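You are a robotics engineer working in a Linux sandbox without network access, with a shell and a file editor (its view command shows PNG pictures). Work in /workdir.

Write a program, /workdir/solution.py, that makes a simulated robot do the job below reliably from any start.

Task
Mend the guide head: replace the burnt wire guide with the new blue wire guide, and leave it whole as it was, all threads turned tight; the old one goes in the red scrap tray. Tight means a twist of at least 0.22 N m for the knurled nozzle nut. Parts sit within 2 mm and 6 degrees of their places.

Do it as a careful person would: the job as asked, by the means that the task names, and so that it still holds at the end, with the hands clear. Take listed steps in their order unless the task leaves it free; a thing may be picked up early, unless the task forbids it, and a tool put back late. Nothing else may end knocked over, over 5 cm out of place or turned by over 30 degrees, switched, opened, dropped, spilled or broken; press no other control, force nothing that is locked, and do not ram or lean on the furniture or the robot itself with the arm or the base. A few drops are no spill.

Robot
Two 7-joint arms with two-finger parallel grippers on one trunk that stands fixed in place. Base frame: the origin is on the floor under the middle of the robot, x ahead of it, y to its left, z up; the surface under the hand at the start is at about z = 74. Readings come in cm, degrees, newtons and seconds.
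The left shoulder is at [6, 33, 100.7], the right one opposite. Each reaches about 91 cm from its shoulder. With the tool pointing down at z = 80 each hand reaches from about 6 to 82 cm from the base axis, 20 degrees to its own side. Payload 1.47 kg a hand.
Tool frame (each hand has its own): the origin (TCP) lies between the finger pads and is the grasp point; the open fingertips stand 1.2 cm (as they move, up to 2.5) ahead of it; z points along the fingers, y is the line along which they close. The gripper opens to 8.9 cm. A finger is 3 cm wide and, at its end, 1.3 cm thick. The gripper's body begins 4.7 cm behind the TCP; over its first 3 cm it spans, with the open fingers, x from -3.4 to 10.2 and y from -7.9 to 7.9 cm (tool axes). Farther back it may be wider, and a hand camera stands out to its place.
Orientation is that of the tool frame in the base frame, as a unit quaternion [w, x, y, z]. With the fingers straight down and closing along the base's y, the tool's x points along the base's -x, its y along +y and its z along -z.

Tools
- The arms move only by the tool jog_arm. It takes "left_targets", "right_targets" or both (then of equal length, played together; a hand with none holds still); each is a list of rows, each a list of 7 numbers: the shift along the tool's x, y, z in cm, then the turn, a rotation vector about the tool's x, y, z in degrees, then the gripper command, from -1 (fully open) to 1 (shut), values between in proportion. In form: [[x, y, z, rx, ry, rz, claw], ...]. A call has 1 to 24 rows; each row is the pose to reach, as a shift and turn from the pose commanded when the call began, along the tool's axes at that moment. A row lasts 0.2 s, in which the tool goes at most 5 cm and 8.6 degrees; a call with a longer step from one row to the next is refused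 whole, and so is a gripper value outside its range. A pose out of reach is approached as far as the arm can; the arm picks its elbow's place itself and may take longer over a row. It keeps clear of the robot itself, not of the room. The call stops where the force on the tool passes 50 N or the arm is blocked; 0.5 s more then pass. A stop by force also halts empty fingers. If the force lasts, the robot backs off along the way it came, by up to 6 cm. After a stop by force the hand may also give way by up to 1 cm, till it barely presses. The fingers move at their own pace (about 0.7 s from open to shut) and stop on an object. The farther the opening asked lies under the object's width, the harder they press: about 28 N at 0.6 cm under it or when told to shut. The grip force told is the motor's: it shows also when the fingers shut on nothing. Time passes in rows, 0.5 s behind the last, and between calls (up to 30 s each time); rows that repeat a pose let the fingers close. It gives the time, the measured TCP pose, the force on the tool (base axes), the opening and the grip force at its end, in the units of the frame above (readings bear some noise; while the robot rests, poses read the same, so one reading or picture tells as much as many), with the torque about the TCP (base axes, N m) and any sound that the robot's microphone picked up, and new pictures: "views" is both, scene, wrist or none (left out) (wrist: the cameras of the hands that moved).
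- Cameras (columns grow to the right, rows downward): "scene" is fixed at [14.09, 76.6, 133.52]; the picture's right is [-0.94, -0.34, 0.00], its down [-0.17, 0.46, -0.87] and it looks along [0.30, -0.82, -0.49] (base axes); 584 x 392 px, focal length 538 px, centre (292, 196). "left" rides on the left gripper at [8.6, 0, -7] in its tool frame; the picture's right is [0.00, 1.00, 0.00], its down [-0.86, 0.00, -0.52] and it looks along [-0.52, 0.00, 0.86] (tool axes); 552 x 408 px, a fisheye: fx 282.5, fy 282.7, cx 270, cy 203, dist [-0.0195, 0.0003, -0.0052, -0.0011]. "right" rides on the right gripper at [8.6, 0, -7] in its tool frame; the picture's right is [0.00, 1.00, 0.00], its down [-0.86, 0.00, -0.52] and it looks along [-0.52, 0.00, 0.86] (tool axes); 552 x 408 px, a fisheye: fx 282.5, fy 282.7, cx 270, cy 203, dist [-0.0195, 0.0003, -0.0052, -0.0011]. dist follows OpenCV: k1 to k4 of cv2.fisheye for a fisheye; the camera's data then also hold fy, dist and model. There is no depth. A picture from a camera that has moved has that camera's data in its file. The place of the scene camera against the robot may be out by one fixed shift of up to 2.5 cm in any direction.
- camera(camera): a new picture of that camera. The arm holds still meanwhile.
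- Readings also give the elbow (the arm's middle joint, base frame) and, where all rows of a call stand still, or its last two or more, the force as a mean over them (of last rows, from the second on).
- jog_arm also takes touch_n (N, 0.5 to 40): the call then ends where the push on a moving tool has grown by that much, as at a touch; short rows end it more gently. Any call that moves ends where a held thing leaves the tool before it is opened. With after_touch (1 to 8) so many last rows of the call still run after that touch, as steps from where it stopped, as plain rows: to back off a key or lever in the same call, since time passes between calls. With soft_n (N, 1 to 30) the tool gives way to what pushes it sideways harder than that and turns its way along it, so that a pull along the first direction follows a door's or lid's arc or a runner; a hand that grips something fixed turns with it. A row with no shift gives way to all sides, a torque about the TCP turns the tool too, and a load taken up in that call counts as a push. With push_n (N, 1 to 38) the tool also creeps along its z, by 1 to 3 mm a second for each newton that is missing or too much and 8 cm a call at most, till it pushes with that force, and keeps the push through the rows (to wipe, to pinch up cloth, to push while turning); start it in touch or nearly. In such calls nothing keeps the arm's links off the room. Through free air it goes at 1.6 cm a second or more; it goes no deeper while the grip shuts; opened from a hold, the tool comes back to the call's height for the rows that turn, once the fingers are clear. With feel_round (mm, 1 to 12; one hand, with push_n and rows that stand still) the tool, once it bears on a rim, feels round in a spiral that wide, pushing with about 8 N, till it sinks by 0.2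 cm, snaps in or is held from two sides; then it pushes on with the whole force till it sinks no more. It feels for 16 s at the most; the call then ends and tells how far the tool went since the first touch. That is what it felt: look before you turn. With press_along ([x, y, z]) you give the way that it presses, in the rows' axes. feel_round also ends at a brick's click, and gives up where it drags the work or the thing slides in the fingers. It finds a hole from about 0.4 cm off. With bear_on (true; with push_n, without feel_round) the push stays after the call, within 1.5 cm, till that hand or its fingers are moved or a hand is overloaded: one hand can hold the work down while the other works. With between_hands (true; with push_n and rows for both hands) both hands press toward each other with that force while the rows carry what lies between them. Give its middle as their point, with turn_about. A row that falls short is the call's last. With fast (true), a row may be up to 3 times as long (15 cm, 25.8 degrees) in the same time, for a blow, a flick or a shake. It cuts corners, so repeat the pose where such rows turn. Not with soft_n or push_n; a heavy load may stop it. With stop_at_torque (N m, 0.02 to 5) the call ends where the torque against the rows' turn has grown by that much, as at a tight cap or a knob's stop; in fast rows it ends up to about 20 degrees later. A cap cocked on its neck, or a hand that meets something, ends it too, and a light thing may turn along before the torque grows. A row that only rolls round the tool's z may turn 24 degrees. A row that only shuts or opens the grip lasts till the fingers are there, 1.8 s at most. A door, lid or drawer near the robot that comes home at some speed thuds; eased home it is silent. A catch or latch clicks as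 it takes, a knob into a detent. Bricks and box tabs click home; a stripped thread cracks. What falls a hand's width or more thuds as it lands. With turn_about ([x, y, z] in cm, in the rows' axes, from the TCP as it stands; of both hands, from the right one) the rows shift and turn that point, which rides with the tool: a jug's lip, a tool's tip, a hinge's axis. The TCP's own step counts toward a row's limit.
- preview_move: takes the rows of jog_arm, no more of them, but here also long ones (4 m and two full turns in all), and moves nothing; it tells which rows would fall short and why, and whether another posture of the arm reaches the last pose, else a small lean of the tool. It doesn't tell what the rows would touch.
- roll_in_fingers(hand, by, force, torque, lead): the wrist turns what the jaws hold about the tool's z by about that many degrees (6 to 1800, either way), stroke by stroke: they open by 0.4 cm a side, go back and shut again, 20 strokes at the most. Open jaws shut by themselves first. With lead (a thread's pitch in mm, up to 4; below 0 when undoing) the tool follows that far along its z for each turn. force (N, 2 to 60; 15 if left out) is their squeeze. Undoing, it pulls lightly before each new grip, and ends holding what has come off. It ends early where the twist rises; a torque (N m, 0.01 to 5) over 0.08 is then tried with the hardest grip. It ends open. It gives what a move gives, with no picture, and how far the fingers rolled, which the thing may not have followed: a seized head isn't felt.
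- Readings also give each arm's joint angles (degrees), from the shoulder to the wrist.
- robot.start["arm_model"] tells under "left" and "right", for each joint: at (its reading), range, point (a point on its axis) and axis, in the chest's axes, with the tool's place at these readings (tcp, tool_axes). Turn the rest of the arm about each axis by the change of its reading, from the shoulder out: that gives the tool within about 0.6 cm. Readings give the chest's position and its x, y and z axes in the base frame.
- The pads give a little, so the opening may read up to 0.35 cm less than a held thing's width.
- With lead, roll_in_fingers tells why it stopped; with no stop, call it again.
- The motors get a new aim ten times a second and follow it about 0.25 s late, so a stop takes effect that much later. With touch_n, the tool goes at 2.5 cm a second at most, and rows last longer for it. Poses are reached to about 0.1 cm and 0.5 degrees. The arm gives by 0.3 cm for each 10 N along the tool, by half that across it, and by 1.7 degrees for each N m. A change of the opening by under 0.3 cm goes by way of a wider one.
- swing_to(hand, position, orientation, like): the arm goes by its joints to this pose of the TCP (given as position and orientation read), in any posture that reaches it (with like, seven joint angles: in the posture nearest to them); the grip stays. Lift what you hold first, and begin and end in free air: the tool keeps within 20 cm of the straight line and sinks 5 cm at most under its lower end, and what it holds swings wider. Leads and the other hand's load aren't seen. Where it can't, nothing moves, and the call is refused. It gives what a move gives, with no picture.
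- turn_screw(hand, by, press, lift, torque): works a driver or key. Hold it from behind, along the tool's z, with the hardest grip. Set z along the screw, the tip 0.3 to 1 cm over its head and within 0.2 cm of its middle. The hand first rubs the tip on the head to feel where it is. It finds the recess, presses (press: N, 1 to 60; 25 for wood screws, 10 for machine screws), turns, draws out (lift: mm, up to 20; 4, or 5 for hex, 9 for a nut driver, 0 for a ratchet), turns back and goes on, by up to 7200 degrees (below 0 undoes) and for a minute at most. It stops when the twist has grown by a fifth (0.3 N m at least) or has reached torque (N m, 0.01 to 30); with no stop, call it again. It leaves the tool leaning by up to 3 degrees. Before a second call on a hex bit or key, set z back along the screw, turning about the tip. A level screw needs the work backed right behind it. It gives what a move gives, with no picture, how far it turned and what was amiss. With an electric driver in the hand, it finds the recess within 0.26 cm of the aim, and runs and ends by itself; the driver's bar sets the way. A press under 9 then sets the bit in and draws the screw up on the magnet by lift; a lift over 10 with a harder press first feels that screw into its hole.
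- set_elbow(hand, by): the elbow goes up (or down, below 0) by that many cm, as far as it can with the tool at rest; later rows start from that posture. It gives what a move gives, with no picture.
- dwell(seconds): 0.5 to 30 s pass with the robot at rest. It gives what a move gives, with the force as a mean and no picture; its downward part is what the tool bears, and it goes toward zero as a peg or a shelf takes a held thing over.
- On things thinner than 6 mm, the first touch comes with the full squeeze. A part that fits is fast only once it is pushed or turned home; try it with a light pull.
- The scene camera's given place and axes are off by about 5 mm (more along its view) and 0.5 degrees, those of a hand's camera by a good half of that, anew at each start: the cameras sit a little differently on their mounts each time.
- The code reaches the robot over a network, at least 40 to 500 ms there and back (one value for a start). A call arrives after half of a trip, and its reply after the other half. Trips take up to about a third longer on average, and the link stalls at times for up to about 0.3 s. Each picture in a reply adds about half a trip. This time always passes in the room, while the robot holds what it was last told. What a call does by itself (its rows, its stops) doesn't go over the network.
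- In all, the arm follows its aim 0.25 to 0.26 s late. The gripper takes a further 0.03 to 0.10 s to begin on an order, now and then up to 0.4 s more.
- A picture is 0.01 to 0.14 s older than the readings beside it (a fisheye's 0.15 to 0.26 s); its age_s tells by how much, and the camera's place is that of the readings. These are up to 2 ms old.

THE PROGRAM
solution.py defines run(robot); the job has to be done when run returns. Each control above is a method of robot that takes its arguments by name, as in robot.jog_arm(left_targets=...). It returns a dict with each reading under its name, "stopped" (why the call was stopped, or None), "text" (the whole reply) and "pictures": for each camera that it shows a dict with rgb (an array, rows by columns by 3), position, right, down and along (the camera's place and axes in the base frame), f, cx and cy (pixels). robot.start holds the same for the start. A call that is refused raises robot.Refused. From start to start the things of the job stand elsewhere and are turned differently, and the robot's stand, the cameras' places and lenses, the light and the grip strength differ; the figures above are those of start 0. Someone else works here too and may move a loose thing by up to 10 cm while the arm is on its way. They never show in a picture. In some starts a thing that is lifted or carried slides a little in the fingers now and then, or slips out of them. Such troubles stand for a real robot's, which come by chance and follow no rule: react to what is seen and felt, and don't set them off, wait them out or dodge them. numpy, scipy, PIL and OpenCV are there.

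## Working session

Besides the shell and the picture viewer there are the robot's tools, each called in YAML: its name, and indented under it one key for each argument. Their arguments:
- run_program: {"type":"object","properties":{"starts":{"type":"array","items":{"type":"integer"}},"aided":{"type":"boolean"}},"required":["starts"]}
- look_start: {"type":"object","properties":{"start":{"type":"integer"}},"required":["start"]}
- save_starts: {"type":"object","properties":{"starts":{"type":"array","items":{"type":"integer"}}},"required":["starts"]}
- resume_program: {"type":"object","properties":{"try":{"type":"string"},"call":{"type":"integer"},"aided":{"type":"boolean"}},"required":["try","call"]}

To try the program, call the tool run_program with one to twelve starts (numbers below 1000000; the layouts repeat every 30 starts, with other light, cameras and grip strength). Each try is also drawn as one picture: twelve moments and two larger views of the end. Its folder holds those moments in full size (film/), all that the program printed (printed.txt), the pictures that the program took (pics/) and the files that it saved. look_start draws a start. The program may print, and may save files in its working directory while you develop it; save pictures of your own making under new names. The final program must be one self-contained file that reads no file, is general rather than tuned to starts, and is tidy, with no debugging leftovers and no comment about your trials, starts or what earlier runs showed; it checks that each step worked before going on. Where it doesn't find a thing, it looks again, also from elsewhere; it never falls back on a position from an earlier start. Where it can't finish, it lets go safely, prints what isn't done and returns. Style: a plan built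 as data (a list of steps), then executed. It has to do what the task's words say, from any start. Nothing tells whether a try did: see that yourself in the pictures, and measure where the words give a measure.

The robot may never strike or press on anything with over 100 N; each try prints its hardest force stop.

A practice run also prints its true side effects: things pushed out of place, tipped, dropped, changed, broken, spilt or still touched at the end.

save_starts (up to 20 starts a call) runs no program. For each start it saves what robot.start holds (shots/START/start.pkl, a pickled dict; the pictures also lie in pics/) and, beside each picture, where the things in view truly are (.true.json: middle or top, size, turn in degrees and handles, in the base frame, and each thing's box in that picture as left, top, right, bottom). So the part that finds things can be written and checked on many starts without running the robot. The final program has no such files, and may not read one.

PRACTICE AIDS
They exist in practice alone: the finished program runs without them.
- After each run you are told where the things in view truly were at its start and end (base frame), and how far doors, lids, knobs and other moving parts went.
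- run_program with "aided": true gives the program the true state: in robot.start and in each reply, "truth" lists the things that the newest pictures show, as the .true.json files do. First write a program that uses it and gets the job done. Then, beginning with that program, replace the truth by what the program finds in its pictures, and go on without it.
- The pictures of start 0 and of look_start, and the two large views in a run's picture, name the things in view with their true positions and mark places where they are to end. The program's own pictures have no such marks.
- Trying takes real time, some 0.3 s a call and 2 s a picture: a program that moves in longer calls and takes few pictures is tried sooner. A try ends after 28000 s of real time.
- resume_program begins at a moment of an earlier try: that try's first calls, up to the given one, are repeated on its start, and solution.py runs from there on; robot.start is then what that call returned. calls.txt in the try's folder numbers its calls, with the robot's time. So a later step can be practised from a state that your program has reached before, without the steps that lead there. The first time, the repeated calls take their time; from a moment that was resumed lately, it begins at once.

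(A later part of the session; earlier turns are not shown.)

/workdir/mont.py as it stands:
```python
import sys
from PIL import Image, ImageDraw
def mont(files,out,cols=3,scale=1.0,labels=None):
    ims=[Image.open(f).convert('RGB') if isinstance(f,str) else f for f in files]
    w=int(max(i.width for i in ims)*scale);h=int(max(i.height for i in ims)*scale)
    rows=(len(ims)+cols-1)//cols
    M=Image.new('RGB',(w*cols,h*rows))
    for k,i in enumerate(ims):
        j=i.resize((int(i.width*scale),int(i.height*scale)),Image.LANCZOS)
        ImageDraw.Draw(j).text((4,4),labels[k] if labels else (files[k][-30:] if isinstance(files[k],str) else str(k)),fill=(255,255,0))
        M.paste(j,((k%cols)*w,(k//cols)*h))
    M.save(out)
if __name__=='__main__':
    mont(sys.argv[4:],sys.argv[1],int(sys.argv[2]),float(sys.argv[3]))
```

View /tmp/m1.png

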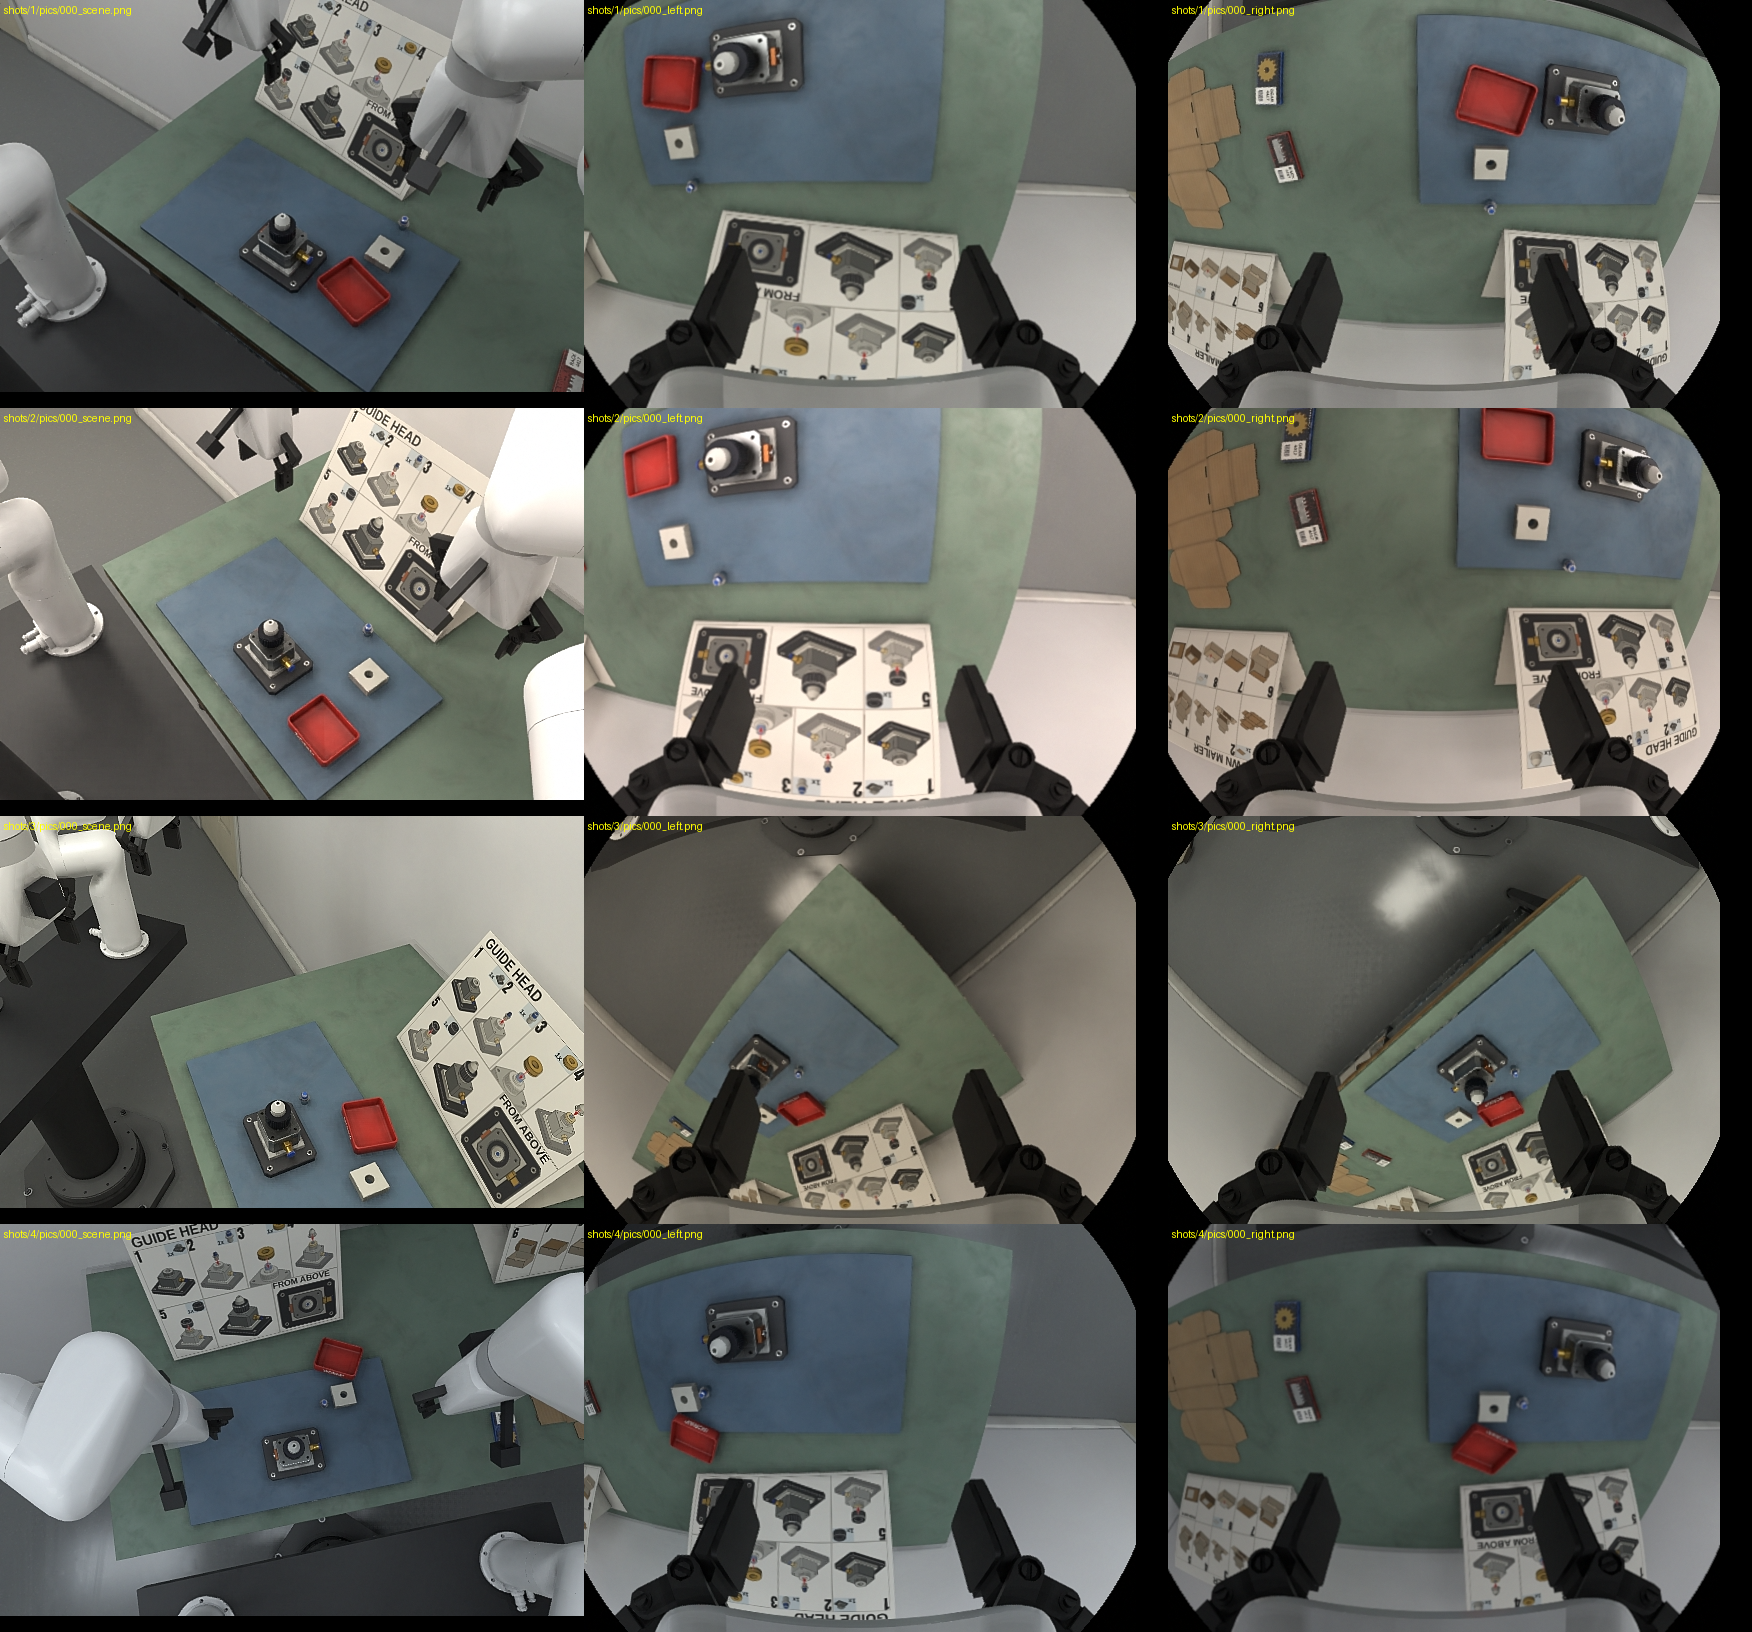

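```bash
cd /workdir; python3 mont.py /tmp/m1.png 5 0.68 $(for s in $(seq 0 29); do echo shots/$s/pics/000_scene.png; done); python3 mont.py /tmp/m2.png 5 0.7 $(for s in $(seq 0 29); do echo shots/$s/pics/000_right.png; done); cat shots/3/pics/*.true.json
```

```text
{"time_s": 0.0, "things": [{"name": "blue wire guide", "centre": [68.6, 3.1, 76.4], "size": [2.0, 2.0, 2.9], "yaw": -23.0, "tilt": 0, "foot_top_z": [75.0, 77.9], "box": [210, 250, 220, 263]}, {"name": "jet nozzle", "centre": [67.2, -6.4, 85.3], "size": [3.2, 3.2, 2.8], "yaw": -45.0, "tilt": 0, "foot_top_z": [83.9, 86.7]}, {"name": "knurled nozzle nut", "centre": [67.2, -6.4, 83.3], "size": [4.4, 4.4, 2.6], "yaw": -45.0, "tilt": 0, "foot_top_z": [82.0, 84.5], "box": [164, 259, 178, 281]}, {"name": "red scrap tray", "top": [81.7, 2.0, 75.4], "size": [9.0, 7.0], "yaw": -57.0}]}{"time_s": 0.0, "things": [{"name": "blue wire guide", "centre": [68.6, 3.1, 76.4], "size": [2.0, 2.0, 2.9], "yaw": -23.0, "tilt": 0, "foot_top_z": [75.0, 77.9], "box": [342, 249, 352, 262]}, {"name": "jet nozzle", "centre": [67.2, -6.4, 85.3], "size": [3.2, 3.2, 2.8], "yaw": -45.0, "tilt": 0, "foot_top_z": [83.9, 86.7], "box": [302, 274, 316, 289]}, {"name": "knurled nozzle nut", "centre": [67.2, -6.4, 83.3], "size": [4.4, 4.4, 2.6], "yaw": -45.0, "tilt": 0, "foot_top_z": [82.0, 84.5], "box": [296, 261, 320, 286]}, {"name": "red scrap tray", "top": [81.7, 2.0, 75.4], "size": [9.0, 7.0], "yaw": -57.0}]}{"time_s": 0.0, "things": [{"name": "blue wire guide", "centre": [68.6, 3.1, 76.4], "size": [2.0, 2.0, 2.9], "yaw": -23.0, "tilt": 0, "foot_top_z": [75.0, 77.9], "box": [299, 275, 310, 289]}, {"name": "jet nozzle", "centre": [67.2, -6.4, 85.3], "size": [3.2, 3.2, 2.8], "yaw": -45.0, "tilt": 0, "foot_top_z": [83.9, 86.7], "box": [271, 285, 285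, 301]}, {"name": "knurled nozzle nut", "centre": [67.2, -6.4, 83.3], "size": [4.4, 4.4, 2.6], "yaw": -45.0, "tilt": 0, "foot_top_z": [82.0, 84.5], "box": [265, 284, 291, 314]}, {"name": "red scrap tray", "top": [81.7, 2.0, 75.4], "size": [9.0, 7.0], "yaw": -57.0}]}
```

View /tmp/m1.png

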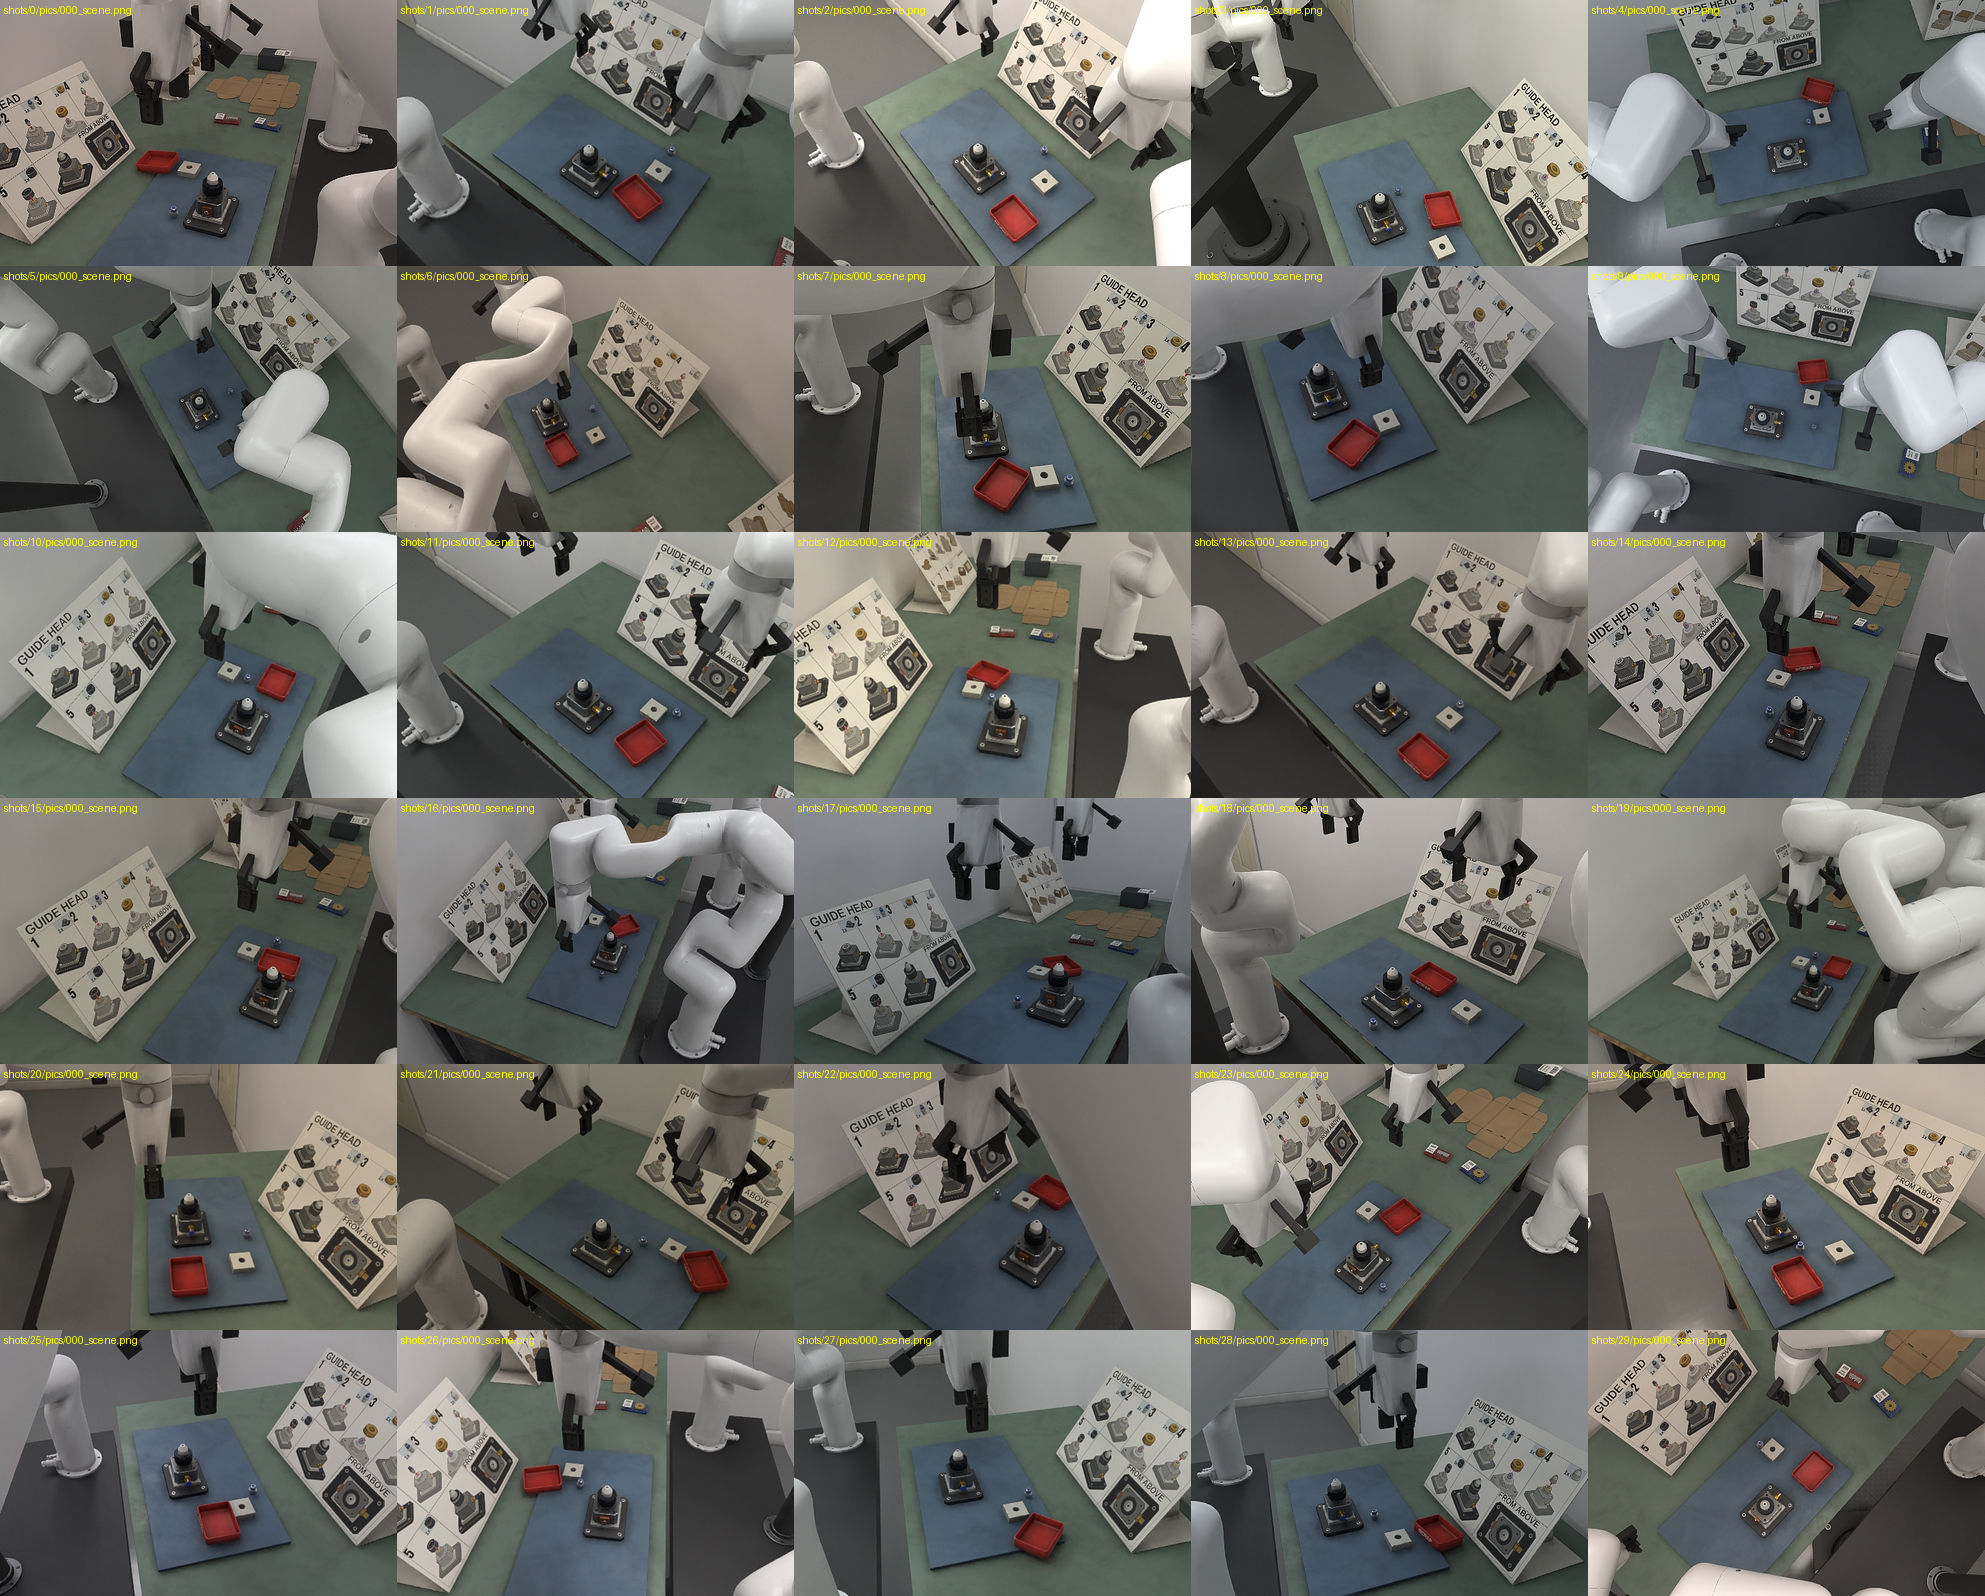

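View /tmp/m2.png

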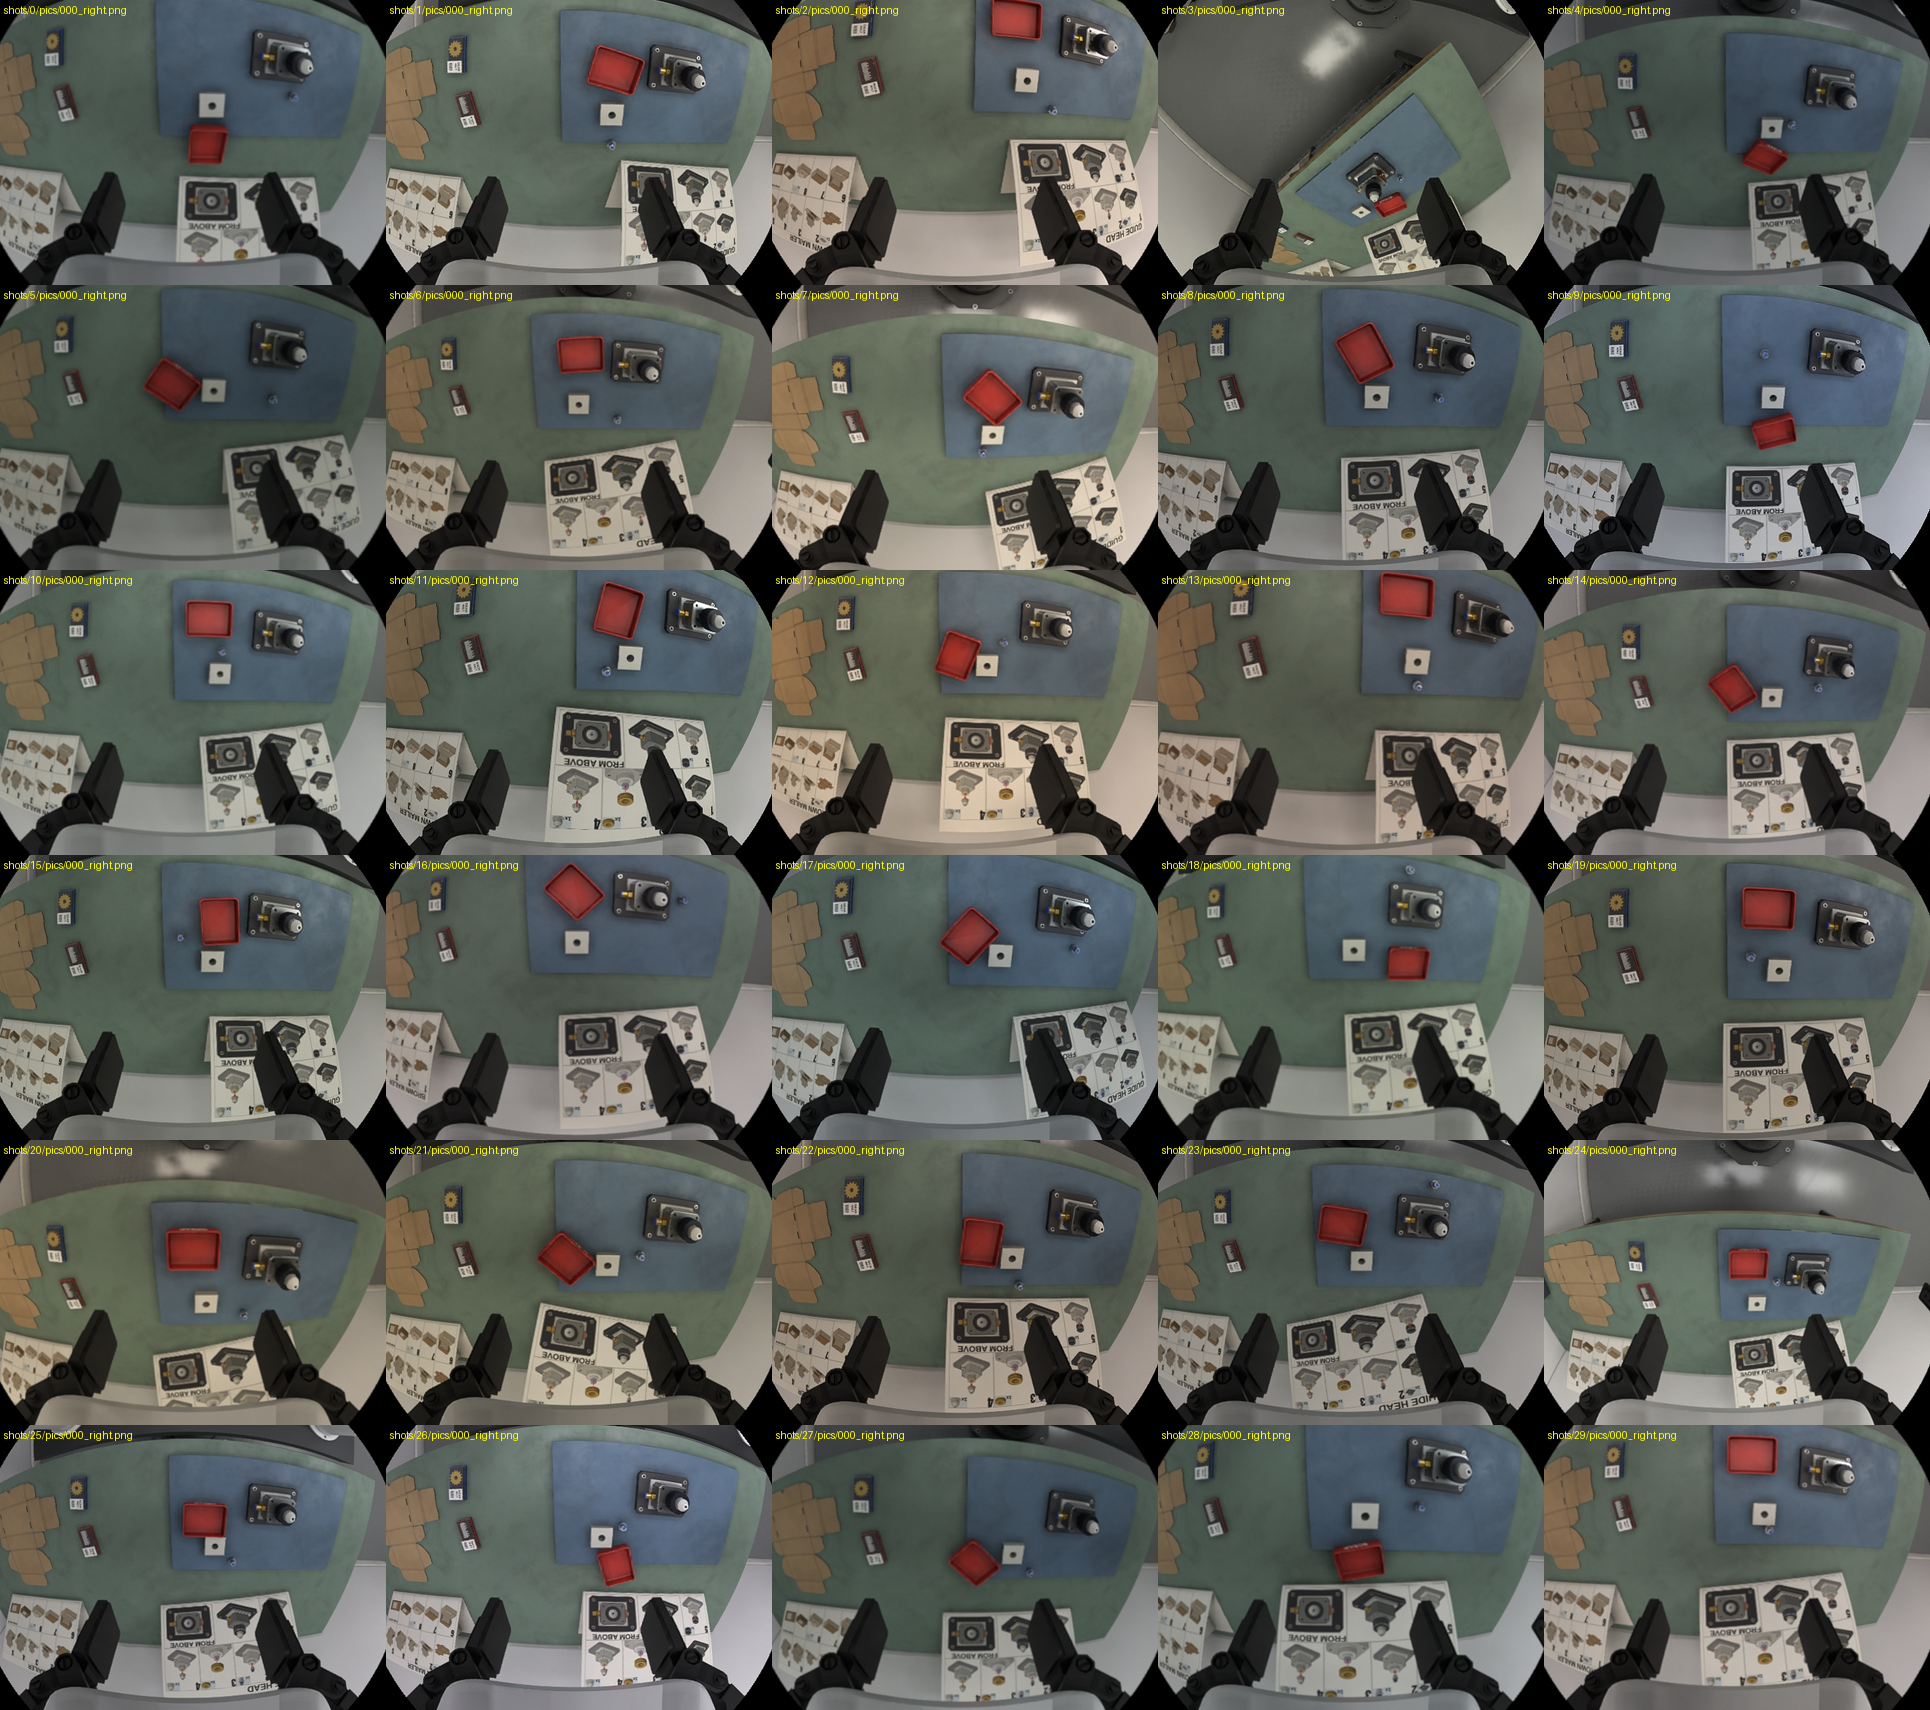

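```bash
mkdir -p /workdir/dev && cd /workdir/dev && cat > lib0.py <<'E'
import numpy as np, cv2, pickle, json
from scipy.spatial.transform import Rotation as Rot
def qR(q): return Rot.from_quat([q[1],q[2],q[3],q[0]]).as_matrix()
def down(yaw=0, pitch=0):
    return Rot.from_euler('z',yaw,degrees=True).as_matrix()@Rot.from_euler('y',-pitch,degrees=True).as_matrix()@np.diag([-1.,1,-1])
def claw(w): return float(np.clip(1-2*w/8.9,-1,1))
class H:
    def __init__(s,robot,name,w=8.9):
        s.r=robot;s.n=name;s.last=robot.start;s.w=w;s.k=0
    @property
    def p(s): return np.array(s.last[s.n+'_position'],float)
    @property
    def R(s): return qR(s.last[s.n+'_orientation'])
    def rep(s,tag=''):
        l=s.last;n=s.n
        print(tag,'t',l['time_s'],'p',l[n+'_position'],'rv',np.round(Rot.from_matrix(s.R@down().T).as_rotvec(degrees=True),1),'F',l[n+'_contact_force'],'T',l[n+'_torque'],'w',l[n+'_width'],'g',l[n+'_finger_force'],'J',l[n+'_joint angles'],'stop',l['stopped'])
        ex=[x for x in l['text'].split('\n') if not x.startswith(('left_','right_','chest','time_s'))]
        if ex: print('    ',ex)
    def jog(s,rows,**k):
        k.setdefault('views','none')
        s.last=s.r.jog_arm(**{s.n+'_targets':[[float(x) for x in r] for r in rows]},**k); return s.last
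    def go(s,p,R=None,w=None,step=4.0,**k):
        if w is not None: s.w=w
        R=s.R if R is None else R
        p=np.array(p,float)
        while True:
            d=s.R.T@(p-s.p); rv=Rot.from_matrix(s.R.T@R).as_rotvec(degrees=True)
            n=max(1,int(np.ceil(max(np.linalg.norm(d)/step,np.linalg.norm(rv)/8))))
            m=min(n,23)
            rows=[[*(d*i/n),*(rv*i/n),claw(s.w)] for i in range(1,m+1)]
            if not k: rows.append(rows[-1])
            s.jog(rows,**k)
            if m==n or s.last['stopped']: break
        return s.last
    def grip(s,w):
        s.w=w; s.jog([[0,0,0,0,0,0,claw(w)]]); 
    def pic(s,tag,cam=None):
        cam=cam or s.n
        r=s.r.camera(camera=cam); P=r['pictures'][cam]
        d={'pic':P,'p':s.p,'R':s.R,'w':s.last[s.n+'_width'],'truth':r.get('truth')}
        pickle.dump(d,open(f'v_{tag}.pkl','wb'))
        if r.get('truth'): print('   truth',tag,[(t['name'],t.get('centre'),t.get('size'),t.get('yaw'),t.get('tilt'),t.get('foot_top_z')) for t in r['truth'] if 'centre' in t and not any(x in t['name'] for x in('case','board','leaf','tray'))])
        return P
E
cat > e1.py <<'E'
def run(robot):
    print(robot.start.keys()); print(robot.start.get('truth'))
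    h=H(robot,'right'); 
    h.go([33,13,100],down(0)); h.rep('a'); h.pic('a')
    h.go([33,13,90.5],down(0)); h.rep('b'); h.pic('b')
    h.go([41,16.8,95],down(0)); h.go([45,16.8,82],down(0)); h.rep('c'); h.pic('c')
    h.go([45,16.8,95],down(0)); h.go([47,0,95]); h.go([47,0,82]); h.rep('d'); h.pic('d')
    h.go([47,0,100]); h.go([58,10,102],down(0,20)); h.rep('e'); h.pic('e')
    h.go([58,20,102],down(0,20)); h.rep('f'); h.pic('f')
    h.go([45,5,102],down(0,0))
E
cat lib0.py e1.py > ../solution.py
```

```text
(no output)
```

run_program:
  starts: [0]
  aided: true

```text
start 0: the program ran to its end; ended at 20 s after 17 calls; force stops 0; side effects: none; picture: runs/004_start0/film.png
truly, at the start (base frame, cm): blue wire guide middle [41.0, 16.8, 76.4], turned -138.0 degrees; jet nozzle middle [33.0, 13.0, 85.3], turned -90.0 degrees; knurled nozzle nut middle [33.0, 13.0, 83.3], turned -90.0 degrees; red scrap tray top [53.6, -1.5, 75.2], turned -2.0 degrees; red scrap tray middle [53.7, -1.5, 76.0], turned -2.0 degrees; guide head middle [33.0, 13.0, 78.9], turned -90.0 degrees; guide kit board middle [37.0, 13.0, 75.4], turned -90.0 degrees; red parts case middle [43.0, -35.5, 74.8], turned 7.0 degrees; blue parts case middle [29.0, -36.0, 74.8], turned -8.0 degrees
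truly, at the end (base frame, cm): blue wire guide middle [41.0, 16.8, 76.4], turned -138.0 degrees; jet nozzle middle [33.0, 13.0, 85.3], turned -90.0 degrees; knurled nozzle nut middle [33.0, 13.0, 83.3], turned -90.0 degrees; red scrap tray top [53.6, -1.5, 75.2], turned -2.0 degrees; guide head middle [33.0, 13.0, 78.9], turned -90.0 degrees; red scrap tray middle [53.7, -1.5, 76.0], turned -2.0 degrees; guide kit board middle [37.0, 13.0, 75.4], turned -90.0 degrees; guide head leaflet middle [75.1, 12.5, 87.3], turned -93.0 degrees
.5]), ('guide head', [33.0, 13.0, 78.9], [13.0, 10.0, 7.8], -90.0, 0, [75.0, 82.8])]
c t 7.1 p [44.88, 16.68, 81.92] rv [0. 0. 0.] F [0.5, 0.6, 0.3] T [-0.04, 0.02, -0.01] w 8.87 g 0.1 J [43.8, 40.7, 10.7, 84.3, -8.4, 55.8, -123.3] stop None
     ["right joints allow a turn about the tool's z of: [330.0, -70.0]"]
   truth c [('blue wire guide', [41.0, 16.8, 76.4], [2.0, 2.0, 2.9], -138.0, 0, [75.0, 77.9]), ('jet nozzle', [33.0, 13.0, 85.3], [3.2, 3.2, 2.8], -90.0, 0, [83.9, 86.7]), ('knurled nozzle nut', [33.0, 13.0, 83.3], [4.4, 4.4, 2.6], -90.0, 0, [82.0, 84.5]), ('guide head', [33.0, 13.0, 78.9], [13.0, 10.0, 7.8], -90.0, 0, [75.0, 82.8])]
d t 12.5 p [47.13, 0.03, 81.66] rv [0.  0.1 0. ] F [0.6, 0.6, 0.7] T [0.01, 0.01, 0.0] w 8.87 g 0.0 J [30.9, 22.5, 8.4, 114.1, -4.6, 43.8, -138.1] stop None
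     ["right joints allow a turn about the tool's z of: [350.0, -40.0]"]
   truth d [('blue wire guide', [41.0, 16.8, 76.4], [2.0, 2.0, 2.9], -138.0, 0, [75.0, 77.9]), ('jet nozzle', [33.0, 13.0, 85.3], [3.2, 3.2, 2.8], -90.0, 0, [83.9, 86.7]), ('knurled nozzle nut', [33.0, 13.0, 83.3], [4.4, 4.4, 2.6], -90.0, 0, [82.0, 84.5]), ('guide head', [33.0, 13.0, 78.9], [13.0, 10.0, 7.8], -90.0, 0, [75.0, 82.8])]
e t 16.3 p [57.91, 10.06, 101.82] rv [  0.2 -19.8   0. ] F [0.4, -0.3, -0.6] T [-0.01, -0.05, 0.03] w 8.87 g 0.0 J [39.3, 29.0, 6.2, 74.6, -18.6, 63.1, -129.0] stop None
     ["right joints allow a turn about the tool's z of: [330.0, -50.0]"]
   truth e [('blue wire guide', [41.0, 16.8, 76.4], [2.0, 2.0, 2.9], -138.0, 0, [75.0, 77.9]), ('jet nozzle', [33.0, 13.0, 85.3], [3.2, 3.2, 2.8], -90.0, 0, [83.9, 86.7]), ('knurled nozzle nut', [33.0, 13.0, 83.3], [4.4, 4.4, 2.6], -90.0, 0, [82.0, 84.5]), ('guide head', [33.0, 13.0, 78.9], [13.0, 10.0, 7.8], -90.0, 0, [75.0, 82.8])]
f t 18.0 p [57.94, 19.45, 102.04] rv [ -0.1 -20.1  -0.1] F [0.1, 0.1, 0.0] T [0.01, 0.0, 0.0] w 8.87 g 0.0 J [49.6, 60.0, 3.4, 21.5, -18.5, 85.8, -129.6] stop None
     ['right hand out of reach, approached as far as the arm can: row 3 (row 3: the arm is stretched; short by 0.6 cm and 0.0 degrees)', "right joints allow a turn about the tool's z of: [310.0, -40.0]"]
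   truth f [('blue wire guide', [41.0, 16.8, 76.4], [2.0, 2.0, 2.9], -138.0, 0, [75.0, 77.9]), ('jet nozzle', [33.0, 13.0, 85.3], [3.2, 3.2, 2.8], -90.0, 0, [83.9, 86.7]), ('knurled nozzle nut', [33.0, 13.0, 83.3], [4.4, 4.4, 2.6], -90.0, 0, [82.0, 84.5]), ('guide head', [33.0, 13.0, 78.9], [13.0, 10.0, 7.8], -90.0, 0, [75.0, 82.8])]
```

```bash
cd /workdir; ls -R runs/004_start0 | head -60; cat runs/004_start0/calls.txt | cut -c1-200; head -c 2500 runs/004_start0/printed.txt; python3 mont.py /tmp/m1.png 3 1.2 runs/004_start0/pics/*right.png
```

```text
runs/004_start0:
calls.txt
film
film.png
pics
printed.txt
solution.py
v_a.pkl
v_b.pkl
v_c.pkl
v_d.pkl
v_e.pkl
v_f.pkl

runs/004_start0/film:
00_0s.png
01_0s.png
02_6s.png
03_6s.png
04_6s.png
05_11s.png
06_11s.png
07_16s.png
08_16s.png
09_16s.png
10_20s.png
11_20s.png

runs/004_start0/pics:
000_left.json
000_left.png
000_right.json
000_right.png
000_scene.json
000_scene.png
002_right.json
002_right.png
004_right.json
004_right.png
008_right.json
008_right.png
013_right.json
013_right.png
017_right.json
017_right.png
019_right.json
019_right.png
1 2.0 s jog_arm
2 2.2 s camera
3 3.8 s jog_arm
4 3.9 s camera
5 5.5 s jog_arm
6 7.1 s jog_arm
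7 7.3 s camera
8 9.0 s jog_arm
9 10.9 s jog_arm
10 12.5 s jog_arm
11 12.7 s camera
12 14.6 s jog_arm
13 16.3 s jog_arm
14 16.5 s camera
15 18.0 s jog_arm
16 18.2 s camera
17 20.4 s jog_arm
dict_keys(['stopped', 'text', 'time_s', 'left_position', 'left_orientation', 'left_contact_force', 'left_torque', 'left_width', 'left_finger_force', 'left_joint angles', 'left_elbow', 'right_position', 'right_orientation', 'right_contact_force', 'right_torque', 'right_width', 'right_finger_force', 'right_joint angles', 'right_elbow', 'chest position', 'chest axes', 'truth', 'pictures', 'arm_model'])
[{'name': 'blue wire guide', 'centre': [41.0, 16.8, 76.4], 'size': [2.0, 2.0, 2.9], 'yaw': -138.0, 'tilt': 0, 'foot_top_z': [75.0, 77.9]}, {'name': 'jet nozzle', 'centre': [33.0, 13.0, 85.3], 'size': [3.2, 3.2, 2.8], 'yaw': -90.0, 'tilt': 0, 'foot_top_z': [83.9, 86.7]}, {'name': 'knurled nozzle nut', 'centre': [33.0, 13.0, 83.3], 'size': [4.4, 4.4, 2.6], 'yaw': -90.0, 'tilt': 0, 'foot_top_z': [82.0, 84.5]}, {'name': 'red scrap tray', 'top': [53.6, -1.5, 75.2], 'size': [9.0, 7.0], 'yaw': -2.0}, {'name': 'red scrap tray', 'centre': [53.7, -1.5, 76.0], 'size': [10.0, 8.0, 2.5], 'yaw': -2.0, 'tilt': 9, 'foot_top_z': [74.0, 78.0]}, {'name': 'guide head', 'centre': [33.0, 13.0, 78.9], 'size': [13.0, 10.0, 7.8], 'yaw': -90.0, 'tilt': 0, 'foot_top_z': [75.0, 82.8]}, {'name': 'guide kit board', 'centre': [37.0, 13.0, 75.4], 'size': [50.0, 30.0, 2.8], 'yaw': -90.0, 'tilt': 0, 'foot_top_z': [74.0, 76.8]}, {'name': 'red parts case', 'centre': [43.0, -35.5, 74.8], 'size': [8.8, 5.0, 1.7], 'yaw': 7.0, 'tilt': 0, 'foot_top_z': [74.0, 75.7]}, {'name': 'blue parts case', 'centre': [29.0, -36.0, 74.8], 'size': [8.8, 5.0, 1.7], 'yaw': -8.0, 'tilt': 0, 'foot_top_z': [74.0, 75.7]}]
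a t 2.0 p [33.01, 13.06, 99.89] rv [-0.1  0.   0. ] F [-0.3, 0.3, -0.5] T [-0.02, -0.01, 0.0] w 8.87 g 0.0 J [45.9, 11.7, 15.2, 97.7, -3.3, 71.1, -118.1] stop None
     ["right joints allow a turn about the tool's z of: [300.0, -60.0]"]
   truth a [('blue wire guide', [41.0, 16.8, 76.4], [2.0, 2.0, 2.9], -138.0, 0, [75.0, 77.9]), ('jet nozzle', [33.0, 13.0, 85.3], [3.2, 3.2, 2.8], -90.0, 0, [83.9, 86.7]), ('knurled nozzle nut', [33.0, 13.0, 83.3], [4.4, 4.4, 2.6], -90.0, 0, [82.0, 84.5]), ('guide head', [33.0, 13.0, 78.9], [13.0, 10.0, 7.8], -90.0, 0, [75.0, 82.8])]
b t 3.8 p [32.96, 12.96, 90.55] rv [0. 0. 0.] F [0.5, 0.9, 0.3] T [0.02, -0.01, -0.02] w 8.87 g 0.0 J [45.5, 15.9, 15.5, 107.9, -5.0, 56.9, -116.9] stop None
     ["right joints allow a turn about the tool's z of: [300.0, -60.0]"]
   truth b [('blue wire guide', [41.0, 16.8, 76.4], [2.0, 2.0, 2.9], -138.0, 0, [75.0, 77.9]), ('jet nozzle', [33
```

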